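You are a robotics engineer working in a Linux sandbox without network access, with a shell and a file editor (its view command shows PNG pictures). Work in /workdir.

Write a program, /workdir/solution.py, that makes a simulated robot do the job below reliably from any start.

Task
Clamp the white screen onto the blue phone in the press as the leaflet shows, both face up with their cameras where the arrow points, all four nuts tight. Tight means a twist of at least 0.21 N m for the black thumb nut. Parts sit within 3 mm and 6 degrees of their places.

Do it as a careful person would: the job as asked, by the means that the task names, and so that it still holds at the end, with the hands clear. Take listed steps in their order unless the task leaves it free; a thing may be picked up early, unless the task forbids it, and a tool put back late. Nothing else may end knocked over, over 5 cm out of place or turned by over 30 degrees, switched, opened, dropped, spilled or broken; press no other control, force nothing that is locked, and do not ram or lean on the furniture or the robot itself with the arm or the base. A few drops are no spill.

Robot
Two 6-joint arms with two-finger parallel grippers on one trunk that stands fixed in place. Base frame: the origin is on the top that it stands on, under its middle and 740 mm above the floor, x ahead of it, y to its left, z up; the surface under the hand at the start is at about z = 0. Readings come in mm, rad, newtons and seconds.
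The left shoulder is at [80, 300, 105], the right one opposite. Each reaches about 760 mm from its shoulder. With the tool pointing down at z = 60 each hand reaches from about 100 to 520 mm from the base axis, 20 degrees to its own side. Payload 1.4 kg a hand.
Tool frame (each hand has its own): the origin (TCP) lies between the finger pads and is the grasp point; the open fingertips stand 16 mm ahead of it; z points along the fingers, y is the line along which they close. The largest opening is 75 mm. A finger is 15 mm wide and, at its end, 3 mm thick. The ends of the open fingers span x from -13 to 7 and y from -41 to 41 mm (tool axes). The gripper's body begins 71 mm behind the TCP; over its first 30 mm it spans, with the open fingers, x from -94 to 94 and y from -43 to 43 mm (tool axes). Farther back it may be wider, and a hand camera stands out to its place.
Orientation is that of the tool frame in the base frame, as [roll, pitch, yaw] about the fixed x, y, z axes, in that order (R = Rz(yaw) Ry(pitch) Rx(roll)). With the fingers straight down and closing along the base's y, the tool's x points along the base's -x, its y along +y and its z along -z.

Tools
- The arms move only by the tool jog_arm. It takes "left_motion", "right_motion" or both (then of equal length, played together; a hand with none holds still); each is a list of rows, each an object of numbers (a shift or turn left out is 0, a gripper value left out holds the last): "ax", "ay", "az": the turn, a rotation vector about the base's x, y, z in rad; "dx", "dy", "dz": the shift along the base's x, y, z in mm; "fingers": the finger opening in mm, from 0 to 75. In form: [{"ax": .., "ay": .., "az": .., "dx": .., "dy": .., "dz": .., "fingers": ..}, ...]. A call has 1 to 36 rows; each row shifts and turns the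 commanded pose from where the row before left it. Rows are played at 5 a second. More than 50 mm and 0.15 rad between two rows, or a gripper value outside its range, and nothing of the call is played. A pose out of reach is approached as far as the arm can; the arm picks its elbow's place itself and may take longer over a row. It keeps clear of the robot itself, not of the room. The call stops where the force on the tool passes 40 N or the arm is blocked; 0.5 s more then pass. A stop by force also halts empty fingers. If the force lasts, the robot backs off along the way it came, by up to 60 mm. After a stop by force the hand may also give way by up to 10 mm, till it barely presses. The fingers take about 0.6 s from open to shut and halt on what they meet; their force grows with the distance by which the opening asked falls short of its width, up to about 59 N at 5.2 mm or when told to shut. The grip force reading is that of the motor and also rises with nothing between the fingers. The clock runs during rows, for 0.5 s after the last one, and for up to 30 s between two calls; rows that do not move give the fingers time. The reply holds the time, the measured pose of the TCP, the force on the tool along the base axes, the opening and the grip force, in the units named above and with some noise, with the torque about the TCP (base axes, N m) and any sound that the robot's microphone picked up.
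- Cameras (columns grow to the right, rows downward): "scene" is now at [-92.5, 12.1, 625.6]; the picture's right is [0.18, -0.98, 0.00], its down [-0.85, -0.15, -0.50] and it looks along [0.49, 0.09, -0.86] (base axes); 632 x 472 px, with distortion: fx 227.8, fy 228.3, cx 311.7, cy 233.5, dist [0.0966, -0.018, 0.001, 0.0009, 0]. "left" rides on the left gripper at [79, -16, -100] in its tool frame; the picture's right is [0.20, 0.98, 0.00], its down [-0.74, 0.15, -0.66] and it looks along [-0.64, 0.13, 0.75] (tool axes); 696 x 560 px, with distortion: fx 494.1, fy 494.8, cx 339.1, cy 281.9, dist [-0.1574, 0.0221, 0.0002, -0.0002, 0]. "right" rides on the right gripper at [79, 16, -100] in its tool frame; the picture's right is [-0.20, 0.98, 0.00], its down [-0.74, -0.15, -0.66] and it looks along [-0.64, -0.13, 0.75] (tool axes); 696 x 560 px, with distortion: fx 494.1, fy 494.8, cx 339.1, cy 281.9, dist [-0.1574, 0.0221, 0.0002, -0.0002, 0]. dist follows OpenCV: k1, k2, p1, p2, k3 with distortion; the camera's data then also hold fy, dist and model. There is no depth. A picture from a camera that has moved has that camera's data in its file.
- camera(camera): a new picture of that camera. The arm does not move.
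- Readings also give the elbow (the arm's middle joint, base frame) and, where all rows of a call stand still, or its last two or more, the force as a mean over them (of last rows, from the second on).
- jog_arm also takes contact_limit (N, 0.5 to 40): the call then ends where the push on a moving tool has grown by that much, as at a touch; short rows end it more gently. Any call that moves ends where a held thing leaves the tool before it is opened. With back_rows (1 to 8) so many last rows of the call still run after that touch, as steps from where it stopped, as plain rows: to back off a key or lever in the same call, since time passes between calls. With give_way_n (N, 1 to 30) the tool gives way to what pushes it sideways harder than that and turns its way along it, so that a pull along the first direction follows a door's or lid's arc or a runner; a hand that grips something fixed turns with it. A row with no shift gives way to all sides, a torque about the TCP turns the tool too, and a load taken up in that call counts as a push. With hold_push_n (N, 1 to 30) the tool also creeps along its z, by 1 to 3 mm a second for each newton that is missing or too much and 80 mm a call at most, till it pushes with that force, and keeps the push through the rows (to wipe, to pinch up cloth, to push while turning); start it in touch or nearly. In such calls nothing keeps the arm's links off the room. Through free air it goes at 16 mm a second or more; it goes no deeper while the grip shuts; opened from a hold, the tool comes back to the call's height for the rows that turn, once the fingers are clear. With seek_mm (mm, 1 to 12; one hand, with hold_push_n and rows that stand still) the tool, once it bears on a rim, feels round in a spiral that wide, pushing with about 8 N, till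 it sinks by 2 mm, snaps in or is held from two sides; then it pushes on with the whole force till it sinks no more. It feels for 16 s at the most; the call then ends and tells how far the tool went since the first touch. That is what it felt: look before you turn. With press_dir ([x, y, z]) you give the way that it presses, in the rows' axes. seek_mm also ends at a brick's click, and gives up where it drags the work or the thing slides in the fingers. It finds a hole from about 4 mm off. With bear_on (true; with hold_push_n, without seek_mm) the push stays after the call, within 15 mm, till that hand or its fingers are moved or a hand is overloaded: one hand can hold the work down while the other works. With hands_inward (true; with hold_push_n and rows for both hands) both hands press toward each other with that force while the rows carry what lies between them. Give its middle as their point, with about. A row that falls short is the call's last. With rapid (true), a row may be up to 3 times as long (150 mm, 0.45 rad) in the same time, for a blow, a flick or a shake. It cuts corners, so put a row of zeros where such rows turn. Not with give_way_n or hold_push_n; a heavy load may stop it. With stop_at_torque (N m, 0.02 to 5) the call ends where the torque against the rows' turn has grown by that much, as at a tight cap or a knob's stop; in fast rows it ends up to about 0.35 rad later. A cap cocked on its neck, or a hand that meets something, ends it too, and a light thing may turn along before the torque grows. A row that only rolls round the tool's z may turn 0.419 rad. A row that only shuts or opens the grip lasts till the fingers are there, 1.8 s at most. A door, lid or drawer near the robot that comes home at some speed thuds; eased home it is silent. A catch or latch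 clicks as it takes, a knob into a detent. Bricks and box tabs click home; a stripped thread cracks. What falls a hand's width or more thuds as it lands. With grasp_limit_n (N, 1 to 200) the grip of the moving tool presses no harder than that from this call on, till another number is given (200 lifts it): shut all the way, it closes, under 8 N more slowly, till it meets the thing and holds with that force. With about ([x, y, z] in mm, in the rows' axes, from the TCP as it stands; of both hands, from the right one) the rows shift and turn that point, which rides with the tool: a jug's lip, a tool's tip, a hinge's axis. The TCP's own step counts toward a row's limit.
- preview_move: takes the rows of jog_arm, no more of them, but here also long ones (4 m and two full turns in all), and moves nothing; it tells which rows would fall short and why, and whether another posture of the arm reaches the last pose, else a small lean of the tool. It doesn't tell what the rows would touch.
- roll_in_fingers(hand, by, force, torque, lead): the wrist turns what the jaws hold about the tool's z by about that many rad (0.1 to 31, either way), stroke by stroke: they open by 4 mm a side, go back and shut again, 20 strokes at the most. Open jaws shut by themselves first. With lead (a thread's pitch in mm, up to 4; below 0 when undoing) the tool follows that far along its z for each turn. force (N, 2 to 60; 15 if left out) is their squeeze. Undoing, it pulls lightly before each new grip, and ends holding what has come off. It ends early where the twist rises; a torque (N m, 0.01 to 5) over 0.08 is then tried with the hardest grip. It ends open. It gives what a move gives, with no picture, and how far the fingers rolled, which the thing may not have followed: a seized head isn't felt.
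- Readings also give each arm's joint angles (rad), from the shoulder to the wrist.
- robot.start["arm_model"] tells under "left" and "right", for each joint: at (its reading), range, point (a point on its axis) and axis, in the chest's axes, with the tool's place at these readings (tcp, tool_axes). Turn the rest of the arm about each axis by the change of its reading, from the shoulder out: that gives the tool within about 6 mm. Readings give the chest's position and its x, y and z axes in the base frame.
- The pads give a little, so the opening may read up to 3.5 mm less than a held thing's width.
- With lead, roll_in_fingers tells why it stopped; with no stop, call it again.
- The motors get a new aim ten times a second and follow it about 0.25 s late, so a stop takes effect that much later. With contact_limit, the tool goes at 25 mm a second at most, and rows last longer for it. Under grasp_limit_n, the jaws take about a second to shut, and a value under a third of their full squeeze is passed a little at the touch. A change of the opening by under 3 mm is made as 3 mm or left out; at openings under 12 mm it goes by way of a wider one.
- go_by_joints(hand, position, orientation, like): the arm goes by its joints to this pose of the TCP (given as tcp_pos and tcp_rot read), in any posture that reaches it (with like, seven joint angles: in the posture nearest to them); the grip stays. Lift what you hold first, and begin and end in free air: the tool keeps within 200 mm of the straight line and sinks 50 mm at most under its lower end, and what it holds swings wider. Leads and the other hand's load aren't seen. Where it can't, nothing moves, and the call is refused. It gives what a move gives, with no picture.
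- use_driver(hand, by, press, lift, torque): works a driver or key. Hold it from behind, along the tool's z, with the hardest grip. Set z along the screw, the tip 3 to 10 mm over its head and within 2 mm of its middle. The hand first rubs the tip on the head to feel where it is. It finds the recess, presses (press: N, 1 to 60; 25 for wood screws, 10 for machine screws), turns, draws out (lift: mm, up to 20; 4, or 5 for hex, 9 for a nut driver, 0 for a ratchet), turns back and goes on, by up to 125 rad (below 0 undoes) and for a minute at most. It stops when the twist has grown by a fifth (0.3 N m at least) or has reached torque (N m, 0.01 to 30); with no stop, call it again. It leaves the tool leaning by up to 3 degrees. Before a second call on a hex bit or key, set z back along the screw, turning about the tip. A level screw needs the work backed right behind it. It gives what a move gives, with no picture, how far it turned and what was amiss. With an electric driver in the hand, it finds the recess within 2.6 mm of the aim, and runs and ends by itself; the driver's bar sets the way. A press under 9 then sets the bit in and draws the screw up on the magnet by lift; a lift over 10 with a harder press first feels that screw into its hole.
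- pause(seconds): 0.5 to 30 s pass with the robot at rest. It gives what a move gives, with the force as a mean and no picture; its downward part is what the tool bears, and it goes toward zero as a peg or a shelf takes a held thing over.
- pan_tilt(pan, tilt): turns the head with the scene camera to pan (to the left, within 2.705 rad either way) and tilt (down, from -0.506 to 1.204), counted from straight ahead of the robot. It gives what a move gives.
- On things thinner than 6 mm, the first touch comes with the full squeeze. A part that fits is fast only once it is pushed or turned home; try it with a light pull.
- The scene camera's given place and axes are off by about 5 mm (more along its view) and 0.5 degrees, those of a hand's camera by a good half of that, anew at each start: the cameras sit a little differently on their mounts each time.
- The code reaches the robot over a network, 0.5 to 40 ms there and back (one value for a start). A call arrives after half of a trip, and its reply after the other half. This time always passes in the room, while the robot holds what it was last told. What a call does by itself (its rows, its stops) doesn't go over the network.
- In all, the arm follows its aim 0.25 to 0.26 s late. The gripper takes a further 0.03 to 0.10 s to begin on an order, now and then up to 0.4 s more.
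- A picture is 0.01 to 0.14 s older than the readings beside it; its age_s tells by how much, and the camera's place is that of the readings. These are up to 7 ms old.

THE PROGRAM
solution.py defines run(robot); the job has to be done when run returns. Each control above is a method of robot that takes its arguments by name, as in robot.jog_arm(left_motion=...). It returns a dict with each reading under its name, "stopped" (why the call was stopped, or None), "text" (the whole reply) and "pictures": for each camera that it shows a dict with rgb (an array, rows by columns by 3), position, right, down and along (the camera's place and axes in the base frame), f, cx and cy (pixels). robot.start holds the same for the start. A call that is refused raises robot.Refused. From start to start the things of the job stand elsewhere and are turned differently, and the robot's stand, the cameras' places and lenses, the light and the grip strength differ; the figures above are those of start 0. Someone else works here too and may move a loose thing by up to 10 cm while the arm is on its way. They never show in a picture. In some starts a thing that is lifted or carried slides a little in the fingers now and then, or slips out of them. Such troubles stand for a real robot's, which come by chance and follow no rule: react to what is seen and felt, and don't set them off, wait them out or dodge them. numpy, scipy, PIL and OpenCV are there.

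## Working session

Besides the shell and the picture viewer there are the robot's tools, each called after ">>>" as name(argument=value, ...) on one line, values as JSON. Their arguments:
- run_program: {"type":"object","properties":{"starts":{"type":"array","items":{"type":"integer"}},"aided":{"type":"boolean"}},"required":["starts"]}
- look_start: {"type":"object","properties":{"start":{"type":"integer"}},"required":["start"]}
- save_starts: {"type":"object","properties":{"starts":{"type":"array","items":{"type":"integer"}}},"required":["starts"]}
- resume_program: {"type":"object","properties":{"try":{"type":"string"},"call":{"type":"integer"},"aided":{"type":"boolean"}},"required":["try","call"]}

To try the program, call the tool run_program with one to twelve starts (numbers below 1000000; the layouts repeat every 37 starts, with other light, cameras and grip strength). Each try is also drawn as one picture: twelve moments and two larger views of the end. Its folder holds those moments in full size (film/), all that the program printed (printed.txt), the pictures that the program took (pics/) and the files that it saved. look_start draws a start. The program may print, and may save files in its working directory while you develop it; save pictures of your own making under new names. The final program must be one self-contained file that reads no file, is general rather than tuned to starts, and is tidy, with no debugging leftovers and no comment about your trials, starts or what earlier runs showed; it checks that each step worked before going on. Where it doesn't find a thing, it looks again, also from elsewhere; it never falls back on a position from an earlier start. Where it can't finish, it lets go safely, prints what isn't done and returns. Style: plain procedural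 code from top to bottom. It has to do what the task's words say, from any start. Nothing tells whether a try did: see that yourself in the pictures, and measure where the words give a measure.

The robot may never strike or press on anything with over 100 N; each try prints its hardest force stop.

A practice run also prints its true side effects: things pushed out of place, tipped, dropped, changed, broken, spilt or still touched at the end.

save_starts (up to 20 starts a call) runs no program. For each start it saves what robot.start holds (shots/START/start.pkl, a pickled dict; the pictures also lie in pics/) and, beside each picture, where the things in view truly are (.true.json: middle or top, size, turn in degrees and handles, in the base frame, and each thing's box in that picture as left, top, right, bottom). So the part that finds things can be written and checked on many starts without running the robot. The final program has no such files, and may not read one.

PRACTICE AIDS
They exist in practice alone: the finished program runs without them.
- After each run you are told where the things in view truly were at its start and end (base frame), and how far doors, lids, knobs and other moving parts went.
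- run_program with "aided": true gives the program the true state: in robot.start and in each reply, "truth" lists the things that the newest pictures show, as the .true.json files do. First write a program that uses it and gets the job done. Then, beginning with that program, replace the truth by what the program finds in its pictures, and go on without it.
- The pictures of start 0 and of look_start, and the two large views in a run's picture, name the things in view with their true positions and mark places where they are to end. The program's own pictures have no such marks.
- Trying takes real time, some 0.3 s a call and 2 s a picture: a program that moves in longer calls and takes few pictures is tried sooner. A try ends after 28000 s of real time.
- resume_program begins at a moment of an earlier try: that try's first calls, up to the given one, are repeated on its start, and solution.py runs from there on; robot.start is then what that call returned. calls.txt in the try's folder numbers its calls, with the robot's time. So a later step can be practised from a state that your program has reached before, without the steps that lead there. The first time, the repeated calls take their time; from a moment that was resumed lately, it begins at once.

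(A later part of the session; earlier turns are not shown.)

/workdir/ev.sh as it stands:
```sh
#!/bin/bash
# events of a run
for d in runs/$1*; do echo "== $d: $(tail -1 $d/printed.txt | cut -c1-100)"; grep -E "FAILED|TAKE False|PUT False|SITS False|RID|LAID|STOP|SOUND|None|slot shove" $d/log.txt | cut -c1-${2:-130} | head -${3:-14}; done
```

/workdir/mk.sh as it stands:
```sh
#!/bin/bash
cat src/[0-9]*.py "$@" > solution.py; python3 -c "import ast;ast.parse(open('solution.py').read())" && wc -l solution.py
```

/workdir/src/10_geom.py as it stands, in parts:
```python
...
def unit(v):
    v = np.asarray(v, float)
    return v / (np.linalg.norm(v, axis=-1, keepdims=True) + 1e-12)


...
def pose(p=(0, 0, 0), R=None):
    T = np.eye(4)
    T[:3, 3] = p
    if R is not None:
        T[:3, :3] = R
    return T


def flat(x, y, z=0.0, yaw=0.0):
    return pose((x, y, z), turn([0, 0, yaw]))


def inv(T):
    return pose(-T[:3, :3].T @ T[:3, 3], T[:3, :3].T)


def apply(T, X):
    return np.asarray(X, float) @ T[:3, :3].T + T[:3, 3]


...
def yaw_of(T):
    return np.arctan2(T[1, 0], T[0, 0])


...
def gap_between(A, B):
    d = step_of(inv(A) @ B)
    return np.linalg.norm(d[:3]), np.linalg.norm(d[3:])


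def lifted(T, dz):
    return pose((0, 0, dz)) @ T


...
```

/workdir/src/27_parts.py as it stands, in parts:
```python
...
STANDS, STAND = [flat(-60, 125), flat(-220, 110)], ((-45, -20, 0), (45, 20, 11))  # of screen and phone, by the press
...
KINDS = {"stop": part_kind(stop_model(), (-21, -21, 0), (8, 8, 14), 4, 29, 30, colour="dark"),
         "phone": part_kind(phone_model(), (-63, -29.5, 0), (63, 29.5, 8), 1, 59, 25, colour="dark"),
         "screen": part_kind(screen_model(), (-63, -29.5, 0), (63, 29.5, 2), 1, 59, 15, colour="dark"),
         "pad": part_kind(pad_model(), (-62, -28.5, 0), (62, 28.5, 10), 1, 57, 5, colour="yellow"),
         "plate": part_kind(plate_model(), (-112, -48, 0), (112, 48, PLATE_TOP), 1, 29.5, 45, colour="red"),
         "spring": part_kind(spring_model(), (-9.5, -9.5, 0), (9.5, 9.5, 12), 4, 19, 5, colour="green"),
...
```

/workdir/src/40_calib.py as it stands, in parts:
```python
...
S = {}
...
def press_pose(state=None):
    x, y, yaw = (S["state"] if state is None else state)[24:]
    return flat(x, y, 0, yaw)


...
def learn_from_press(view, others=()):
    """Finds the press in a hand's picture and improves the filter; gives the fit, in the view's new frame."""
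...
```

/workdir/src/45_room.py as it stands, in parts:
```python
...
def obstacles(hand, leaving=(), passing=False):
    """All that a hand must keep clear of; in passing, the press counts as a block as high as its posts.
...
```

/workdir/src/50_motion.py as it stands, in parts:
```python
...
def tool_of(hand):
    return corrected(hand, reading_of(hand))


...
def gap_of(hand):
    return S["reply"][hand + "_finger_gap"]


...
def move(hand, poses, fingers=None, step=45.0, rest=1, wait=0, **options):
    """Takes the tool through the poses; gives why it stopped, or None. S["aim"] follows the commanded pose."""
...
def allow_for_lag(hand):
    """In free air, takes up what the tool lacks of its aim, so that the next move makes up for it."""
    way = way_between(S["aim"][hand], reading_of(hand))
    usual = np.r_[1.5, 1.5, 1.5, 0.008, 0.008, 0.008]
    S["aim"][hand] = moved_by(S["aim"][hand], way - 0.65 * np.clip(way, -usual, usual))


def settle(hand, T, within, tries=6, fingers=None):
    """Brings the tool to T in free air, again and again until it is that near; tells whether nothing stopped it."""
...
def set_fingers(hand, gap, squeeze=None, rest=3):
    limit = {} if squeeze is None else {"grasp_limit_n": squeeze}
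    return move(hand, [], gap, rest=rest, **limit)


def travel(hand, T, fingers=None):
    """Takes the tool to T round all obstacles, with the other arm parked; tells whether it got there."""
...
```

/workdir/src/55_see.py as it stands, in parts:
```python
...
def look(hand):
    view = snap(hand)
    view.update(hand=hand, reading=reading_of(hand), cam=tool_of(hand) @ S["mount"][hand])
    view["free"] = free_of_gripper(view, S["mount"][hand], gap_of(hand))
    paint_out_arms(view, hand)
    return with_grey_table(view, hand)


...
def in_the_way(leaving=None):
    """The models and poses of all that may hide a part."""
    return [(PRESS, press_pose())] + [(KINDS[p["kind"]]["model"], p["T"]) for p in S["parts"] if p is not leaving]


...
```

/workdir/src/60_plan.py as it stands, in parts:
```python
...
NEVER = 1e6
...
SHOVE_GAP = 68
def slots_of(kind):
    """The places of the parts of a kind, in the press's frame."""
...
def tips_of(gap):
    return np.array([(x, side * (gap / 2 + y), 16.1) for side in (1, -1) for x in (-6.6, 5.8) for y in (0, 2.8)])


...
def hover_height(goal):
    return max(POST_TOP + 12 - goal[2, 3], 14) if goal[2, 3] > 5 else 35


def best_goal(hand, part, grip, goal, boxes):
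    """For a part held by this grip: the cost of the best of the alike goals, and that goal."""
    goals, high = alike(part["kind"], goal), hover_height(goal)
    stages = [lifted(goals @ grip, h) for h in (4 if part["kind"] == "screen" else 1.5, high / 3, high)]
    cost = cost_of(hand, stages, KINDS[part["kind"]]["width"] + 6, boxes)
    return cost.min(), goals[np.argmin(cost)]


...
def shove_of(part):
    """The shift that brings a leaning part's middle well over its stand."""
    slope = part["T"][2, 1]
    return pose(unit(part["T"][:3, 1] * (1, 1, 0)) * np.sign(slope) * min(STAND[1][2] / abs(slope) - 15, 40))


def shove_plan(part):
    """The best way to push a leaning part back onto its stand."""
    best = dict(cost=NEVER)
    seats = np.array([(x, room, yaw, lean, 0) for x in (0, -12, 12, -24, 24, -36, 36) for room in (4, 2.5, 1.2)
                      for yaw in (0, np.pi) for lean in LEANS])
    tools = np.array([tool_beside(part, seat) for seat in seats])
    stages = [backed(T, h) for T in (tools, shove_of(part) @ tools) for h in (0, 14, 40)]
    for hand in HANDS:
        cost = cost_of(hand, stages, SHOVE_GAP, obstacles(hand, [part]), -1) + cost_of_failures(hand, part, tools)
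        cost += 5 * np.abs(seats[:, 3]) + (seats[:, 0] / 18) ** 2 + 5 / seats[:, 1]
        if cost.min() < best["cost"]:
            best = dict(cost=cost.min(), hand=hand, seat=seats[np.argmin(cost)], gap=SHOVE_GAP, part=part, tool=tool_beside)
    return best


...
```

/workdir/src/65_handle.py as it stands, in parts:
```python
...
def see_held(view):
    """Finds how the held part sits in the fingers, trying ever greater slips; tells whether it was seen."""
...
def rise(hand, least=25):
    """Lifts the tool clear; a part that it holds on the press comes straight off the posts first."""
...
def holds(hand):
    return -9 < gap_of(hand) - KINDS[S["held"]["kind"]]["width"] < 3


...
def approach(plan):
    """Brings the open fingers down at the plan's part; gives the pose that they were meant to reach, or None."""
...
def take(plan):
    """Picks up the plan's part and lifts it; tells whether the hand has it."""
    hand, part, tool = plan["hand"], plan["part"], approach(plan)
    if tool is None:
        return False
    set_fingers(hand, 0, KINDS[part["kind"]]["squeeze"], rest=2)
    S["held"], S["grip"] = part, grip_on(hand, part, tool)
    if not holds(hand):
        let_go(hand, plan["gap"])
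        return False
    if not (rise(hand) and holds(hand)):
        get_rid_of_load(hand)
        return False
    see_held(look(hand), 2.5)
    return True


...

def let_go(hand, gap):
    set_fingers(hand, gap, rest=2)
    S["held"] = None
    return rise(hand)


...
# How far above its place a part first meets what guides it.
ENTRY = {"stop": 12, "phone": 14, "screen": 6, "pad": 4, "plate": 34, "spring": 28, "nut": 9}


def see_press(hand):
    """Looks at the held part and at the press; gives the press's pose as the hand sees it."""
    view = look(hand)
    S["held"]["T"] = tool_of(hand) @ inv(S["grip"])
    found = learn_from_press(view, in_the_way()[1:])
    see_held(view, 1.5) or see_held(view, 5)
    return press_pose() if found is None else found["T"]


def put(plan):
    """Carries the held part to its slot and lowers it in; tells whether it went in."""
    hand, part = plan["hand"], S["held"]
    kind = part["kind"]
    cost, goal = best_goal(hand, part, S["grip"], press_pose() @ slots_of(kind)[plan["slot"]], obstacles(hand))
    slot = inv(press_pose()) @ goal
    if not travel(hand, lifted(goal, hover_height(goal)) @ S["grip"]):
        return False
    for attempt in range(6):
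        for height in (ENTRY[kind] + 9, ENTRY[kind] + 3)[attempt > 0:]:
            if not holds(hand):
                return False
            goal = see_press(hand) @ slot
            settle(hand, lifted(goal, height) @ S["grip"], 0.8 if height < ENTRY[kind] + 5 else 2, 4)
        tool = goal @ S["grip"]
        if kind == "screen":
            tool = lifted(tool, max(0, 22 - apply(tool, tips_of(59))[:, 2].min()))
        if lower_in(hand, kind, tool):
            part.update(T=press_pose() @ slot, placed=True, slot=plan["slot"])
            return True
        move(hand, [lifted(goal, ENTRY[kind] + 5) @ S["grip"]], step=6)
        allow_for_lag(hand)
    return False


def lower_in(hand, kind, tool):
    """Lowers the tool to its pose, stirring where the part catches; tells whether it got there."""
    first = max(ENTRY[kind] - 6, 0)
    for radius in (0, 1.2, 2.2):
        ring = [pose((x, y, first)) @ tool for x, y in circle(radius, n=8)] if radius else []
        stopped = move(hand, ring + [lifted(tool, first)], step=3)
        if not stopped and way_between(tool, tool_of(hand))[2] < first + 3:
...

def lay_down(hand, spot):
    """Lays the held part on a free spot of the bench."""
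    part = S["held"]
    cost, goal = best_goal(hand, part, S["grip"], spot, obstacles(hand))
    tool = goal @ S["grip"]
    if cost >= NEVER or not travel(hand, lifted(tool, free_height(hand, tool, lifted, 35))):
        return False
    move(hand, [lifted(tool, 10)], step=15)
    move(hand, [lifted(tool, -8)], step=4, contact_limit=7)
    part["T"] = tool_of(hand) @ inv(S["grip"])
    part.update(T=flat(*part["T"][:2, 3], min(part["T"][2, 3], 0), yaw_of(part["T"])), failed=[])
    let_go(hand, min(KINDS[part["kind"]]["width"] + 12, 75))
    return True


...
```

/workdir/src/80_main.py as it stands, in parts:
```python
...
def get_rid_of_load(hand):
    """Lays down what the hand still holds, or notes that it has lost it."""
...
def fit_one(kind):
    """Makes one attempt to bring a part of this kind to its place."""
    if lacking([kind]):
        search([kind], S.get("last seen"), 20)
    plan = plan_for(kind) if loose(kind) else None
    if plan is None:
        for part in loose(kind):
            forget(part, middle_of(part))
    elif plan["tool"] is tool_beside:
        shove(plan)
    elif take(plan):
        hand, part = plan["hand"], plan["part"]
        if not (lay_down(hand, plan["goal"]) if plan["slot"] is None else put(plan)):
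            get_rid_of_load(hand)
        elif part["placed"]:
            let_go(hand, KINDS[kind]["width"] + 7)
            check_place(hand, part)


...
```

View /workdir/start0/pics/000_scene.png

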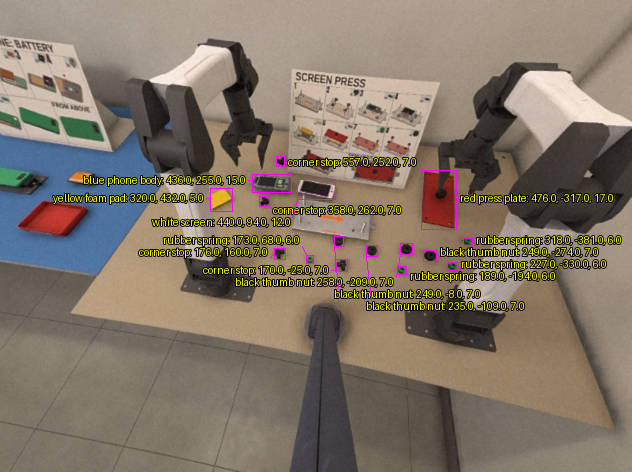

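```bash
cd /workdir; cat pv.py ins.py; ls runs | tail -30; ls dev; cat runs/019_start5/log.txt | grep -nE "spring" | head -40
```

```text
from dv import *
run=sys.argv[1]; ims=[]
for n in map(int,sys.argv[2].split(',')):
    v=loadv(f'runs/{run}/st/p{n}.pkl'); X=apply(corrected(v['hand'],v['reading']),(0,0,20)); r=int(sys.argv[3]) if len(sys.argv)>3 else 110
    im=cropat(v,X,r,220/r); cv2.putText(im,str(n),(5,20),0,0.7,(0,255,255),2); ims.append(im)
sheet(ims,'v/s.png',4)
import glob,re,sys
out={}
for f in sorted(glob.glob('runs/%s*/log.txt'%sys.argv[1])):
    kind=None; cur=None
    for l in open(f):
        if ' PLAN ' in l: kind=l.split()[3]
        if 'TAKE True' in l: cur=[]
        if cur is not None and ' mv ' in l:
            a=re.findall(r'\[([^\]]*)\]',l); m=[float(x) for x in a[1].split()]; F=[float(x) for x in a[2].split()]
            cur.append('%.1f,%.1f,%.0f'%((m[0]**2+m[1]**2)**.5,m[2],F[2]))
        if 'SITS' in l and cur is not None: out.setdefault(kind,[]).append('|'.join(cur)+('' if 'True' in l else ' NO')); cur=None
for k,v in out.items():
    if len(sys.argv)<3 or k in sys.argv[2:]: print(k,'  '.join(v[-26:]))
010_start1
011_start10
011_start12
011_start26
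011_start3
012_start1
012_start6
013_start1
013_start6
014_start1
015_start1
016_start6
017_start0
017_start12
017_start3
017_start4
018_start11
018_start14
018_start15
018_start19
018_start20
018_start25
018_start27
018_start32
018_start33
018_start5
018_start7
018_start9
019_start5
019_start9
base.py
dbg.py
e1.py
e2.py
e3.py
e4.py
e5.py
e6.py
e7.py
expl.py
h.py
kin.py
8:[29 p13] spot screen1.00@461,182 stop0.96@173,88 nut1.00@348,-79 spring1.00@244,84 spring1.00@398,-33
10:[31 p14] spot stop0.95@361,425 spring1.00@243,85
12:[33 p15] spot nut1.00@160,21 stop1.00@172,88 nut1.00@269,-101 nut1.00@349,-79 nut1.00@466,52 spring0.99@144,-181 spring0.99@397,-33
14:[35 p16] spot plate0.95@541,-229 nut1.00@348,-78 nut1.00@468,55 spring1.00@398,-31
16:[37 p17] spot stop0.99@171,88 stop1.00@195,462 spring1.00@243,85
22:[44 p20] spot nut1.00@267,-102 spring0.99@397,-34 spring0.99@319,-186
26:[48 p22] spot nut1.00@158,20 spring0.99@141,-182
28:[50 p23] spot screen1.00@459,179 nut0.98@468,51 nut0.93@347,-80 spring1.00@243,85
38:[59 p27]  refit spring 1.00 291 d [ 1.2  0.  -1.1 -0.  -0.   0. ]
246:[253 p81] PLAN spring right slot 0 cost 1.7 seat [0.0, 0.0, 1.83, 0.26, 0.0] gap 35 at (319.7 -186.8 -0.7 y-0.0 t0.0)
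250:[255 p82]  refit spring 1.00 288 d [ 1.6 -0.1  1.3  0.1  0.   0. ]
252:[257 p83]  refit spring 0.99 319 d [-0.   0.8 -0.4  0.1  0.1 -0. ]
255:[263 p84]  refit spring 0.97 220 d [ 0.5 -0.1 -0.9  0.1 -0.2 -0. ]
258:[265 p85]  refit spring 0.93 213 d [ 0.1 -0.  -0.1  0.1  0.  -0. ]
261:[267 p86]  refit spring 0.94 216 d [ 0.1 -0.  -0.1  0.1 -0.  -0. ]
267:[276 p87]  refit spring 0.81 206 d [-1.3 -0.7  0.8  0.2 -0.5 -0. ]
268:[276 p87] SITS True spring
269:[276 p87] PLAN spring right slot 1 cost 2.0 seat [0.0, 0.0, 0.52, -0.13, 0.0] gap 35 at (144.7 -182.0 0.2 y-0.2 t0.0)
271:[278 p88]  refit spring 0.99 282 d [-2.3 -1.2  0.9 -0.   0.1 -0. ]
273:[280 p89]  refit spring 0.96 315 d [ 0.7  0.2 -0.6 -0.   0.   0. ]
276:[285 p90]  refit spring 0.68 158 d [-0.1  0.1 -0.9  0.1 -0.4 -0. ]
279:[287 p91]  refit spring 0.88 202 d [-0.1  0.   0.1  0.2  0.5 -0. ]
282:[289 p92]  refit spring 0.89 204 d [-0.   0.   0.   0.1  0.1 -0. ]
288:[296 p93]  refit spring 0.84 196 d [ 0.7  0.4  1.3 -0.2 -0.4  0. ]
289:[296 p93] SITS True spring
290:[296 p93] PLAN spring left slot 3 cost 2.0 seat [0.0, 0.0, 4.97, 0.26, 0.0] gap 35 at (398.8 -32.4 -0.2 y-0.1 t0.0)
294:[299 p94]  refit spring 1.00 294 d [ 0.5 -1.2 -0.1 -0.  -0.  -0. ]
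296:[301 p95]  refit spring 0.98 328 d [-1.1 -1.4  0.4 -0.  -0.1  0. ]
299:[306 p96]  refit spring 0.53 133 d [ 0.3 -0.1 -2.8 -0.   0.5 -0. ]
302:[308 p97]  refit spring 0.56 142 d [-0.7  0.  -2.  -0.   0.   0. ]
305:[310 p98]  refit spring 0.60 152 d [ 0.3  0.  -0.2 -0.  -0.1 -0. ]
311:[315 p99]  refit spring 0.07 17 d [-0.3  0.  -0.3  0.   0.  -0. ]
312:[315 p99]  refit spring 0.07 17 d [10.4 -0.3 -2.2  0.  -3.7  0. ]
318:[322 p100]  refit spring 0.18 33 d [-1.7  0.3 -1.  -0.2 -0.8 -0. ]
320:[324 p101]  refit spring 0.36 57 d [-6.4  0.1 -3.5  0.3 -1.   0. ]
321:[324 p101] SITS False spring
325:[328 p103] spot nut1.00@468,52 spring1.00@244,85
331:[334 p106] spot nut1.00@468,52 nut1.00@349,-81 spring0.98@244,84
333:[336 p107] spot nut0.96@468,52 nut0.94@347,-78 spring1.00@243,86
343:[346 p112] spot nut0.98@160,21 nut1.00@269,-101 spring1.00@244,86
```

```bash
cd /workdir; python3 - <<'E'
import re
p='src/60_plan.py'; s=open(p).read()
s=s.replace('''def best_goal(hand, part, grip, goal, boxes):''','''def best_goal(hand, part, grip, goal, boxes, least=0.0):''')
s=s.replace('''KINDS[part["kind"]]["width"] + 6, boxes)
''','''KINDS[part["kind"]]["width"] + 6, boxes, least)
''')
s=s.replace('''    """The shift that brings a leaning part's middle well over its stand."""
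    slope = part["T"][2, 1]
    return pose(unit(part["T"][:3, 1] * (1, 1, 0)) * np.sign(slope) * min(STAND[1][2] / abs(slope) - 15, 40))
''','''    """The shift up its own slope that brings a leaning part's middle well over its stand."""
    slope = part["T"][2, 1]
    return pose(part["T"][:3, 1] * np.sign(slope) * min(STAND[1][2] / abs(slope) - 15, 40))
''')
s=s.replace('"""The best way to push a leaning part back onto its stand."""','"""The best way to slide a leaning part back onto its stand."""')
open(p,'w').write(s)

p='src/65_handle.py'; s=open(p).read()
a=s.index('    if not (rise(hand) and holds(hand)):\n        get_rid'); b=s.index('def let_go')
s=s[:a]+'''    if not (rise(hand) and holds(hand) and see_held(look(hand))):
        get_rid_of_load(hand)
        return False
    return True


def shove(plan):
    """Takes a leaning part by its edges and slides it up onto its stand, where it tips flat."""
    hand, part, tool = plan["hand"], plan["part"], approach(plan)
    if tool is not None:
        set_fingers(hand, 0, KINDS[part["kind"]]["squeeze"], rest=2)
        if gap_of(hand) > 45:
            shift = shove_of(part)
            move(hand, [lifted(tool, 2), shift @ lifted(tool, 2)], step=5)
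            part["T"] = flat(*(shift @ part["T"])[:2, 3], STAND[1][2] - 1, yaw_of(part["T"]))
        else:
            move(hand, [lifted(tool, 6)])
        let_go(hand, SHOVE_GAP)


'''+s[b:]
a=s.index('def see_press'); b=s.index('def lay_down')
s=s[:a]+'''def see_press(hand):
    """Looks at the held part and at the press; gives the press's pose as the hand sees it, or None without the part."""
    view = look(hand)
    if not (holds(hand) and see_held(view)):
        return None
    found = learn_from_press(view, in_the_way()[1:])
    return press_pose() if found is None else found["T"]


def height_over(hand, goal):
    return (tool_of(hand) @ inv(S["grip"]))[2, 3] - goal[2, 3]


def lower_in(hand, goal):
    """Lowers the held part to its goal, feeling first whether it enters; tells whether it got there."""
    kind = S["held"]["kind"]
    if kind == "screen":
        goal = lifted(goal, max(0, 22 - apply(goal @ S["grip"], tips_of(59))[:, 2].min()))
    tool, first = goal @ S["grip"], max(ENTRY[kind] - (5.5 if kind == "spring" else 7), 0)
    if move(hand, [lifted(tool, first)], step=3) or (kind == "spring" and not see_held(look(hand))):
        return False
    if height_over(hand, goal) > first + (3 if kind == "spring" else 3.8):
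        return False
    tool = lifted(tool, (goal @ S["grip"] - tool)[2, 3])
    stopped = move(hand, [lifted(tool, -1.5)], step=5)
    if not stopped and height_over(hand, goal) > 2:
        stopped = move(hand, [lifted(tool, -4)], step=3)
    return not stopped and height_over(hand, goal) < 2.5


def put(plan):
    """Carries the held part to its slot and lowers it in, unless it slips on the way; tells whether it went in."""
    hand, part, grip = plan["hand"], S["held"], S["grip"]
    entry = ENTRY[part["kind"]]
    cost, goal = best_goal(hand, part, grip, press_pose() @ slots_of(part["kind"])[plan["slot"]], obstacles(hand), -2)
    slot = inv(press_pose()) @ goal
    if cost >= NEVER or not holds(hand) or not travel(hand, lifted(goal, hover_height(goal)) @ grip):
        return False
    for k, nudge in enumerate(NUDGES):
        press = see_press(hand)
        shift, angle = gap_between(grip, S["grip"])
        if press is None or shift > 4 or angle > 0.12:
            break
        goal = press @ slot @ flat(*nudge)
        if k == 0:
            settle(hand, lifted(goal, entry + 9) @ S["grip"], 2, 4)
            continue
        settle(hand, lifted(goal, entry + 3) @ S["grip"], 0.8, 4)
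        if lower_in(hand, goal):
            part.update(T=press_pose() @ slot, placed=True, slot=plan["slot"])
            return True
        move(hand, [lifted(tool_of(hand), entry + 5 - height_over(hand, goal))], step=6)
        allow_for_lag(hand)
    rise(hand, 12)
    return False


'''+s[b:]
s=s.replace('''"spring": 28, "nut": 9}
''','''"spring": 28, "nut": 9}
NUDGES = [(0, 0), (0, 0), (0, 0), (0, 0), (1.2, 0), (-1.2, 0), (0, 1.2), (0, -1.2)]
''')
open(p,'w').write(s)

p='src/80_main.py'; s=open(p).read()
s=s.replace('''        if not (lay_down(hand, plan["goal"]) if plan["slot"] is None else put(plan)):''','''        if not (lay_down(hand, plan["goal"]) if plan["slot"] is None else any(put(plan) for _ in range(3))):''')
open(p,'w').write(s)
E
./mk.sh dev/dbg.py
```

```text
2076 solution.py
```

>>> run_program(starts=[5,9])

```text
start 5: the program ran to its end; ended at 1110 s after 756 calls; force stops 0; side effects: none; picture: runs/020_start5/film.png
truly, at the start (base frame, mm): corner stop middle [365.0, 415.0, 7.0], turned 63.0 degrees; corner stop middle [581.0, 378.0, 7.0], turned 172.0 degrees; corner stop middle [189.0, 466.0, 7.0], turned -78.0 degrees; corner stop middle [178.0, 80.0, 7.0], turned 79.0 degrees; blue phone body middle [459.0, 336.0, 14.0], turned -82.0 degrees; white screen middle [459.0, 180.0, 12.0], turned -88.0 degrees; yellow foam pad middle [516.0, 488.0, 5.0], turned -48.0 degrees; red press plate middle [540.0, -232.0, 17.0], turned 99.0 degrees; rubber spring middle [322.0, -187.0, 6.0], turned -29.0 degrees; rubber spring middle [145.0, -182.0, 6.0], turned -80.0 degrees; rubber spring middle [244.0, 85.0, 6.0], turned -130.0 degrees; rubber spring middle [398.0, -34.0, 6.0], turned 90.0 degrees; black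 thumb nut middle [268.0, -102.0, 7.0], turned 115.0 degrees; black thumb nut middle [160.0, 20.0, 7.0], turned 171.0 degrees; black thumb nut middle [468.0, 52.0, 7.0], turned 52.0 degrees; black thumb nut middle [348.0, -81.0, 7.0], turned -28.0 degrees
truly, at the end (base frame, mm): corner stop middle [294.0, 58.0, 22.0], turned -180.0 degrees; corner stop middle [294.0, 187.0, 22.0], turned 89.0 degrees; red press plate middle [326.0, 123.0, 52.0], turned 90.0 degrees; rubber spring middle [360.0, 221.0, 47.0], turned -126.0 degrees; black thumb nut middle [290.0, 24.0, 59.0], turned -48.0 degrees; black thumb nut middle [290.0, 220.0, 60.0], turned -172.0 degrees; black thumb nut middle [360.0, 220.0, 60.0], turned -106.0 degrees; black thumb nut middle [360.0, 24.0, 59.0], turned -175.0 degrees; leaflet middle [619.0, 123.0, 133.0], turned -90.0 degrees
real 599 0.47 0.39 0.97 0.51
Done: the screen is clamped on the phone and all four nuts are tight.

start 9: the program ran to its end; ended at 1203 s after 802 calls; force stops 0; side effects: none; picture: runs/020_start9/film.png
truly, at the start (base frame, mm): corner stop middle [229.0, 378.0, 7.0], turned -46.0 degrees; corner stop middle [163.0, 24.0, 7.0], turned 176.0 degrees; corner stop middle [243.0, 108.0, 7.0], turned 14.0 degrees; corner stop middle [195.0, 198.0, 7.0], turned 32.0 degrees; blue phone body middle [459.0, 149.0, 14.0], turned -104.0 degrees; white screen middle [419.0, -46.0, 9.0], turned -87.0 degrees; yellow foam pad middle [347.0, 171.0, 5.0], turned 96.0 degrees; red press plate middle [442.0, -383.0, 17.0], turned -14.0 degrees; rubber spring middle [191.0, -506.0, 6.0], turned 81.0 degrees; rubber spring middle [307.0, -282.0, 6.0], turned -175.0 degrees; rubber spring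 middle [200.0, -154.0, 6.0], turned 151.0 degrees; rubber spring middle [244.0, -310.0, 6.0], turned -71.0 degrees; black thumb nut middle [369.0, -498.0, 7.0], turned -86.0 degrees; black thumb nut middle [250.0, -44.0, 7.0], turned -47.0 degrees; leaflet middle [618.0, -32.0, 133.0], turned -90.0 degrees
truly, at the end (base frame, mm): corner stop middle [294.0, -13.0, 22.0], turned 89.0 degrees; corner stop middle [294.0, -141.0, 22.0], turned -177.0 degrees; red press plate middle [325.0, -78.0, 52.0], turned 90.0 degrees; rubber spring middle [360.0, -175.0, 46.0], turned -85.0 degrees; rubber spring middle [360.0, 20.0, 48.0], turned -113.0 degrees; black thumb nut middle [360.0, -176.0, 59.0], turned -136.0 degrees; black thumb nut middle [360.0, 20.0, 60.0], turned 130.0 degrees; black thumb nut middle [290.0, 20.0, 60.0], turned 139.0 degrees; black thumb nut middle [290.0, -176.0, 59.0], turned 74.0 degrees; leaflet middle [618.0, -32.0, 133.0], turned -90.0 degrees
real 587 0.50 0.42 0.42 0.60
Done: the screen is clamped on the phone and all four nuts are tight.
```

View /workdir/runs/020_start5/film.png

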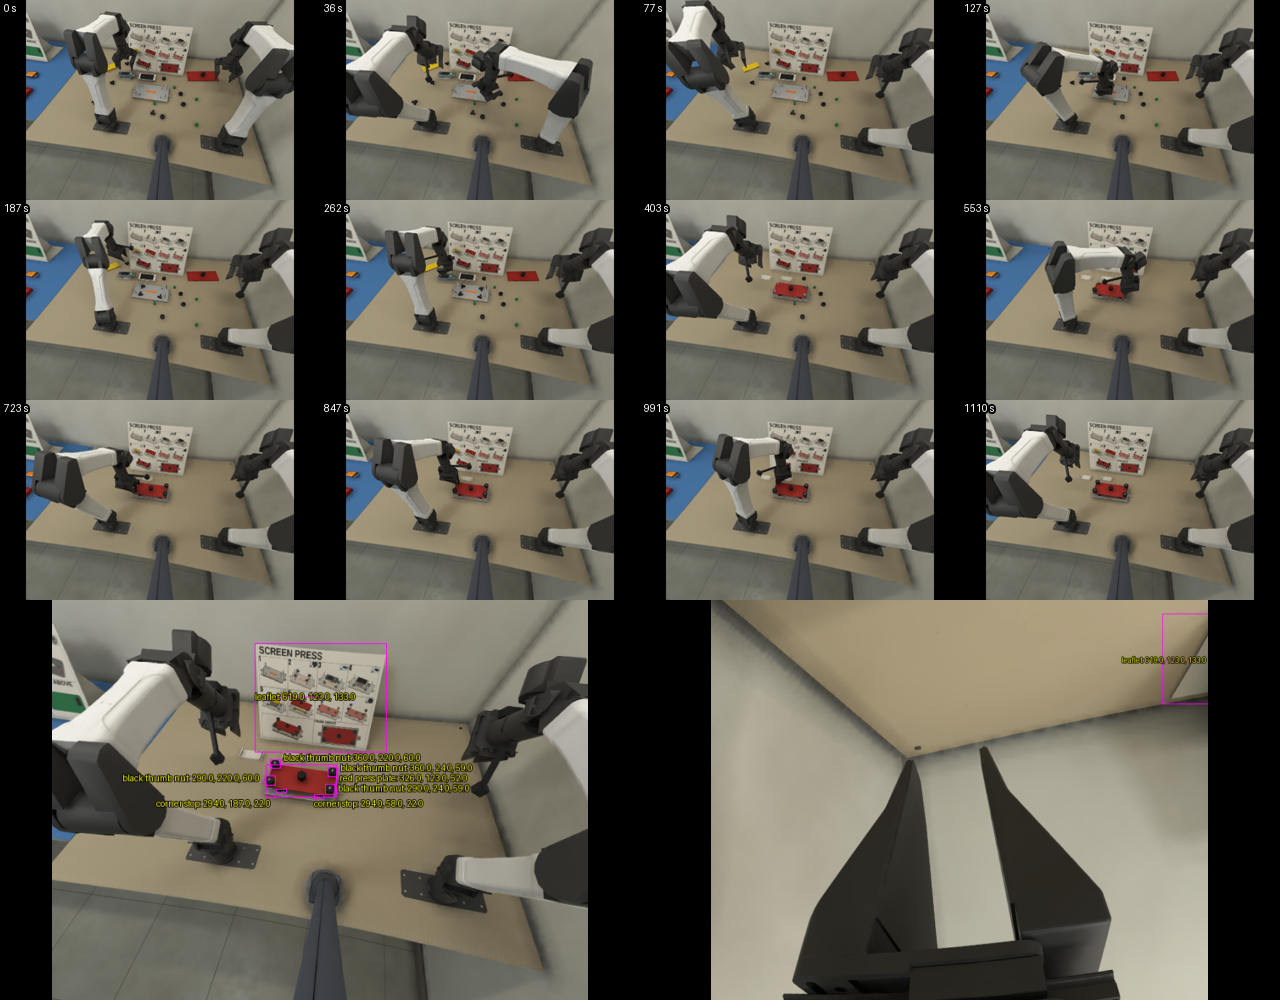

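```bash
cd /workdir; cp -r src src_bak2; ./ev.sh 020; grep -E "NUT|STANCE" runs/020_start5/log.txt runs/020_start9/log.txt -h | cut -c1-110; ls runs/020_start5; python ins.py 020
```

```text
== runs/020_start5: Done: the screen is clamped on the phone and all four nuts are tight.
[119 p45] PLAN stop left slot None cost 6.6 seat [-6.5, -2.0, -1.57, 0.0, -0.28] gap 45 at (578.0 369.8 -1.1 y171.2 t0.1)
[124 p47] APPROACH FAILED
[124 p47] TAKE False gap 45.4 grip 0.1
[124 p47] PLAN stop left slot None cost 8.1 seat [-2.0, -6.5, 3.14, 0.52, -0.2] gap 45 at (577.5 370.4 0.9 y171.4 t0.1)
[139 p50]   STOP jog_arm stopped in row 5 (left hand): the force on the tool changed by as much as was asked; the commanded pose n
[141 p50] LAID
[160 p56] PLAN phone left slot shove cost 1.8 seat [0.0, 4.0, 3.14, 0.0, 0.0] gap 68 at (459.1 335.4 8.8 y-81.5 t15.4)
[339 p110] PUT False
== runs/020_start9: Done: the screen is clamped on the phone and all four nuts are tight.
[88 p32] APPROACH FAILED
[88 p32] TAKE False gap 45.2 grip 0.0
[90 p33] APPROACH FAILED
[90 p33] TAKE False gap 45.2 grip 0.1
[113 p39] PLAN stop left slot None cost 3.2 seat [-2.0, -6.5, 0.0, -0.13, 0.0] gap 45 at (169.8 297.4 -0.4 y43.5 t0.1)
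[126 p42]   STOP jog_arm stopped in row 6 (left hand): the force on the tool changed by as much as was asked; the commanded pose n
[128 p42] LAID
[150 p48] PLAN phone left slot shove cost 1.6 seat [0.0, 4.0, 0.0, 0.0, 0.0] gap 68 at (463.0 154.8 4.3 y-103.7 t13.9)
[181 p56] PLAN screen right slot shove cost 10.6 seat [24.0, 2.5, 0.0, 0.0, 0.0] gap 68 at (420.6 -45.6 6.8 y-86.7 t16.0)
[228 p68] PUT False
[416 p124]   STOP jog_arm stopped in row 4 (right hand): the held thing left the tool; the commanded pose is now the measured one 
[418 p124] RID True
[418 p124] TAKE False gap 74.9 grip 0.0
[475 p136] PUT False
[497 p150] STANCE 0 left 0.1 3.7
[521 p152] NUT 0 (np.float64(27.64601535158925), 0.17, 4, 20) turned 27.8 twist 0.09 z 53.2
[521 p152] STANCE 2 left 0.0 3.8
[543 p154] NUT 2 (np.float64(27.646015351589178), 0.17, 4, 20) turned 27.8 twist 0.06 z 52.3
[543 p154] STANCE 1 left 0.0 3.8
[566 p156] NUT 1 (np.float64(27.646015351589572), 0.17, 4, 20) turned 27.8 twist 0.07 z 52.9
[566 p156] STANCE 3 left 0.0 3.9
[589 p158] NUT 3 (np.float64(27.6460153515895), 0.17, 4, 20) turned 27.8 twist 0.05 z 53.0
[589 p158] STANCE 0 left 0.1 3.7
[616 p160] NUT 0 (16, 0.2, 0.9, 50) turned 12.4 twist 0.51 z 51.3
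[616 p160] STANCE 2 left 0.0 3.8
[630 p162] NUT 2 (16, 0.2, 0.9, 50) turned 3.5 twist 0.26 z 51.9
[630 p162] STANCE 1 left 0.0 3.8
[656 p164] NUT 1 (16, 0.2, 0.9, 50) turned 12.4 twist 0.52 z 50.9
[656 p164] STANCE 3 left 0.0 3.9
[669 p166] NUT 3 (16, 0.2, 0.9, 50) turned 3.5 twist 0.25 z 52.2
[669 p166] STANCE 0 left 0.1 3.7
[681 p168] NUT 0 (12, 0.38, 0.45, 200) turned 0.4 twist 0.47 z 51.4
[681 p168] STANCE 2 left 0.0 3.8
[692 p170] NUT 2 (12, 0.38, 0.45, 200) turned 1.2 twist 0.45 z 51.1
[692 p170] STANCE 1 left 0.0 3.8
[702 p172] NUT 1 (12, 0.38, 0.45, 200) turned 0.4 twist 0.89 z 50.9
[702 p172] STANCE 3 left 0.0 3.9
[714 p174] NUT 3 (12, 0.38, 0.45, 200) turned 1.7 twist 0.54 z 52.0
[714 p174] STANCE 0 left 0.1 3.7
[723 p176] NUT 0 (12, 0.38, 0.45, 200) turned 0.4 twist 0.47 z 51.1
[723 p176] STANCE 2 left 0.0 3.8
[733 p178] NUT 2 (12, 0.38, 0.45, 200) turned 0.8 twist 0.39 z 51.5
[733 p178] STANCE 1 left 0.0 3.8
[744 p180] NUT 1 (12, 0.38, 0.45, 200) turned 0.3 twist 0.97 z 50.7
[744 p180] STANCE 3 left 0.0 3.9
[755 p182] NUT 3 (12, 0.38, 0.45, 200) turned 0.8 twist 0.51 z 51.9
[574 p157] STANCE 0 right 0.0 3.8
[598 p159] NUT 0 (np.float64(27.646015351589963), 0.17, 4, 20) turned 27.8 twist 0.03 z 53.0
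[598 p159] STANCE 2 left 0.0 3.8
[622 p161] NUT 2 (np.float64(27.64601535159007), 0.17, 4, 20) turned 27.8 twist 0.07 z 51.6
[622 p161] STANCE 1 right 0.0 3.8
[646 p163] NUT 1 (np.float64(27.6460153515895), 0.17, 4, 20) turned 27.8 twist 0.07 z 52.2
[646 p163] STANCE 3 left 0.1 3.7
[671 p165] NUT 3 (np.float64(27.646015351589607), 0.17, 4, 20) turned 27.8 twist 0.03 z 52.3
[671 p165] STANCE 0 right 0.0 3.8
[698 p167] NUT 0 (16, 0.2, 0.9, 50) turned 12.5 twist 0.31 z 50.3
[698 p167] STANCE 2 left 0.0 3.8
[712 p169] NUT 2 (16, 0.2, 0.9, 50) turned 3.5 twist 0.21 z 50.5
[712 p169] STANCE 1 right 0.0 3.8
[739 p171] NUT 1 (16, 0.2, 0.9, 50) turned 12.5 twist 0.26 z 49.9
[739 p171] STANCE 3 left 0.1 3.7
[754 p173] NUT 3 (16, 0.2, 0.9, 50) turned 3.5 twist 0.26 z 51.9
[754 p173] STANCE 0 right 0.0 3.8
[764 p175] NUT 0 (12, 0.38, 0.45, 200) turned 0.4 twist 0.42 z 50.4
[764 p175] STANCE 2 left 0.0 3.8
[776 p177] NUT 2 (12, 0.38, 0.45, 200) turned 0.8 twist 0.50 z 51.1
[776 p177] STANCE 1 right 0.0 3.8
[787 p179] NUT 1 (12, 0.38, 0.45, 200) turned 0.4 twist 0.42 z 50.1
[787 p179] STANCE 3 left 0.1 3.7
[801 p181] NUT 3 (12, 0.38, 0.45, 200) turned 1.3 twist 0.60 z 51.6
calls.txt
film
film.png
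log.txt
pics
printed.txt
solution.py
st
stop 0.3,0.3,2|0.1,1.3,8  1.0,5.2,14|0.7,-2.2,-2|0.5,1.6,1|0.2,1.4,1  0.1,0.9,3|0.4,1.1,4  0.8,0.2,2|0.6,0.8,4  0.4,0.6,2|0.6,1.6,6  0.4,0.6,0|0.3,1.0,5  0.2,-0.3,1|0.5,1.1,2  0.1,0.4,2|0.4,1.0,6
phone 0.2,0.5,0|0.6,1.3,4  0.6,0.4,-1|0.8,1.4,0
screen 0.3,0.5,4|0.1,1.6,5  0.3,0.7,1|0.8,1.5,4
pad 0.4,0.3,-1|0.8,0.9,2  0.2,0.8,1|0.5,1.2,1
plate 0.3,-1.0,-2|0.7,1.9,3  0.3,0.6,-2|0.2,1.0,-1
spring 0.3,-0.3,1|1.0,0.5,2  0.6,1.1,1|0.4,1.3,4  0.3,0.6,1|0.4,0.2,2  1.2,2.5,8|0.6,-1.8,-2|0.8,0.4,1|1.1,0.7,2  0.8,1.3,2|0.4,0.6,1  0.8,0.7,1|0.8,0.4,3  0.6,-0.0,1|0.8,0.7,0  0.5,4.4,9|1.2,0.6,-2|0.5,1.3,2|0.4,1.4,2
nut 0.7,4.6,12|1.8,-1.0,-2|0.9,1.3,1|0.5,1.1,1  0.9,4.9,10|1.4,0.9,-2|0.9,4.8,10|0.9,0.0,-1|0.7,4.9,12|0.9,0.4,-2|0.4,0.9,2|0.5,0.8,2  0.5,4.6,12|1.1,0.3,-2|0.6,4.4,14|0.9,-1.6,-2|1.2,4.6,10|0.8,-0.5,-1|1.2,4.3,10|0.5,-1.2,-2|1.3,4.2,10|0.9,-0.1,-1|0.3,1.3,2|0.7,1.2,2  1.6,4.7,11|0.9,-0.7,-2|0.9,5.0,13|0.7,-0.9,-2|1.0,4.5,11|0.4,-0.6,-2|0.2,0.1,1|0.4,0.7,1  0.6,0.7,2|1.2,0.3,1  0.9,4.5,10|0.5,-1.1,-1|1.5,4.3,8|0.9,-0.6,-1|1.4,4.6,11|0.3,-1.2,-2|0.2,0.7,2|0.6,0.9,1  0.4,4.7,10|0.7,-1.8,-3|1.5,4.6,9|0.1,0.5,-2|1.5,4.3,12|1.1,-2.9,-2|1.1,4.8,10|0.3,-0.5,-1|1.6,4.5,6|0.5,0.0,-2|1.4,4.5,11|0.4,-0.5,-2|0.9,4.5,11|0.7,0.6,-2|0.6,4.6,10|1.0,0.5,1|1.0,4.8,9|1.4,1.2,-3|0.2,4.4,10|0.8,-0.1,-2|1.3,4.7,9|0.4,0.3,-1|1.4,4.6,9|0.5,0.5,-3|0.4,4.8,8|1.1,1.5,-1|1.2,4.8,11|1.2,-0.0,-2|1.1,4.7,11|1.4,-1.1,-2|1.6,4.5,11|0.4,-2.5,-2|1.3,4.6,10|0.4,0.8,-2|0.4,0.6,1|0.9,0.2,2  1.3,3.7,9|1.8,6.5,14|1.7,8.5,18|1.3,-1.0,-1|1.5,0.5,1|1.8,0.5,2
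```

```bash
cd /workdir; awk '/PLAN nut/{c++} c>=1' runs/020_start9/log.txt | sed -n '1,400p' | grep -nE "PLAN|TAKE|PUT|SITS|STOP|RID" | cut -c1-150; echo; awk '/^\[4[45][0-9] /' runs/020_start9/log.txt | cut -c1-120 | head -40
```

```text
1:[351 p107] PLAN nut right slot 1 cost 0.4 seat [0.0, 0.0, 4.97, 0.0, 0.0] gap 46 at (179.1 -397.2 -1.2 y-0.1 t0.0)
10:[360 p110] TAKE True gap 28.9 grip 24.8
19:[369 p112] PUT True
22:[372 p113] SITS True nut
23:[372 p113] PLAN nut right slot 0 cost 0.4 seat [0.0, 0.0, 4.71, 0.13, 0.0] gap 46 at (368.1 -499.5 -0.4 y-0.1 t0.1)
31:[381 p116] TAKE True gap 28.9 grip 24.4
55:[405 p121] PUT True
58:[408 p122] SITS True nut
59:[408 p122] PLAN nut right slot 3 cost 0.9 seat [0.0, 0.0, 0.0, 0.26, 0.0] gap 46 at (248.0 -439.9 -1.3 y-0.1 t0.1)
66:[416 p124]   STOP jog_arm stopped in row 4 (right hand): the held thing left the tool; the commanded pose is now the measured one []
67:[418 p124] RID True
68:[418 p124] TAKE False gap 74.9 grip 0.0
71:[420 p125] PLAN nut right slot 3 cost 0.9 seat [0.0, 0.0, 0.26, 0.26, 0.0] gap 46 at (248.1 -437.0 -1.3 y-0.0 t0.1)
79:[429 p128] TAKE True gap 29.3 grip 24.8
118:[475 p136] PUT False
157:[517 p144] PUT False
181:[542 p149] PUT True
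184:[545 p150] SITS True nut
185:[545 p150] PLAN nut left slot 2 cost 2.2 seat [0.0, 0.0, 3.14, 0.0, 0.0] gap 46 at (251.9 -41.6 -2.1 y-0.1 t0.2)
193:[555 p153] TAKE True gap 28.5 grip 24.9
209:[571 p156] PUT True
212:[574 p157] SITS True nut

[442 p131]   settle True [ 0.2  0.6 -0.8 -0.3  0.1 -0. ] F [-1.3 -2.3 -1.2]
[443 p131]   mv 1 miss [-1.1 -1.   4.6  0.  -0.2 -0. ] F [2.6 3.  8.9]
[444 p131]   mv 1 miss [ 0.1 -0.1  0.5  0.1 -0.1  0. ] F [-3.  -3.8 -2.3]
[445 p132]  refit nut 0.89 295 d [-0.1  0.1  0.1  0.   0.1  0. ]
[445 p132] press right none
[448 p132]   settle True [-0.  -0.6 -0.5 -0.3  0.2 -0. ] F [-3.4 -3.6 -1.2]
[449 p132]   mv 1 miss [-0.5 -1.4  4.3  0.4 -0.6 -0.1] F [ 1.7  2.1 12.1]
[450 p132]   mv 1 miss [ 1.1  0.  -2.9 -0.  -0.1 -0.1] F [ 0.5 -0.2 -1.8]
[451 p133]  refit nut 0.86 283 d [ 0.1 -0.1 -0.1 -0.2  0.1 -0. ]
[451 p133] press right none
[455 p133]   settle True [ 0.  -1.3 -0.3 -0.2  0.1 -0.2] F [4.  4.4 1.2]
[456 p133]   mv 1 miss [-0.7 -0.9  4.8 -0.1 -0.  -0.2] F [3.6 4.  9.6]
[457 p133]   mv 1 miss [ 0.1 -0.3 -0.5 -0.  -0.  -0. ] F [-2.9 -1.8 -1.3]
[458 p134]  refit nut 0.91 302 d [ 0.   0.  -0.   0.1 -0.1  0. ]
[458 p134] press right none
```

```bash
cd /workdir; python pv.py 020_start9 112,118,131,149,155,104,105,106 150; grep -h "press " runs/020_start*/log.txt | awk '{print $2,$4,$5,$6}' | sed -n '70,150p' | tr '\n' ';'
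```

```text
p107] left 0.88 246;p108] left 0.93 267;p110] left 0.83 223;p111] left 0.89 252;p112] left 0.87 241;p114] left 0.86 250;p115] left 0.78 435;p118] left 0.81 256;p119] left 0.80 248;p120] left 0.90 288;p121] left 0.86 251;p122] left none ;p125] left none ;p126] left 0.86 355;p127] left 0.55 229;p128] left 0.60 155;p129] left 0.81 329;p130] left 0.72 236;p131] left none ;p134] left 0.91 194;p135] left 0.89 191;p136] left 0.95 190;p137] left 0.95 189;p138] left 0.97 194;p139] left 1.00 198;p140] left 0.96 188;p141] left 0.94 136;p142] left none ;p145] left 0.87 530;p146] left 0.85 541;p147] left 0.79 501;p148] left 0.67 419;p149] left 0.73 454;p150] left 0.66 396;p151] left none ;p152] left none ;p153] left 0.96 834;p154] left 0.94 845;p155] left 0.88 215;p156] left 0.85 283;p157] left 0.83 170;p158] left 0.90 266;p159] left none ;p160] left none ;p161] left 0.95 915;p162] left 0.95 883;p163] left 0.90 274;p164] left 0.93 323;p165] left 0.79 195;p166] left 0.86 252;p167] left none ;p168] left none ;p169] left 0.96 910;p170] left 0.96 907;p171] left 0.95 296;p172] left 0.91 327;p173] left 0.90 234;p174] left 0.90 264;p175] left none ;p176] left none ;p177] left 0.96 927;p178] left 0.95 890;p179] left 0.92 289;p180] left 0.90 323;p181] left 0.87 225;p182] left 0.90 267;p7] left 0.76 1660;p8] left 0.85 1380;p9] left 0.82 2137;p10] right 0.91 2189;p11] right 0.90 1966;p12] right 0.86 1752;p13] right 0.86 1757;p14] right 0.76 1373;p15] right 0.84 653;p16] right none ;p17] right 0.78 771;p18] right 0.89 2131;p19] right none ;p20] right 0.61 286;p23] right 0.86 1687;
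```

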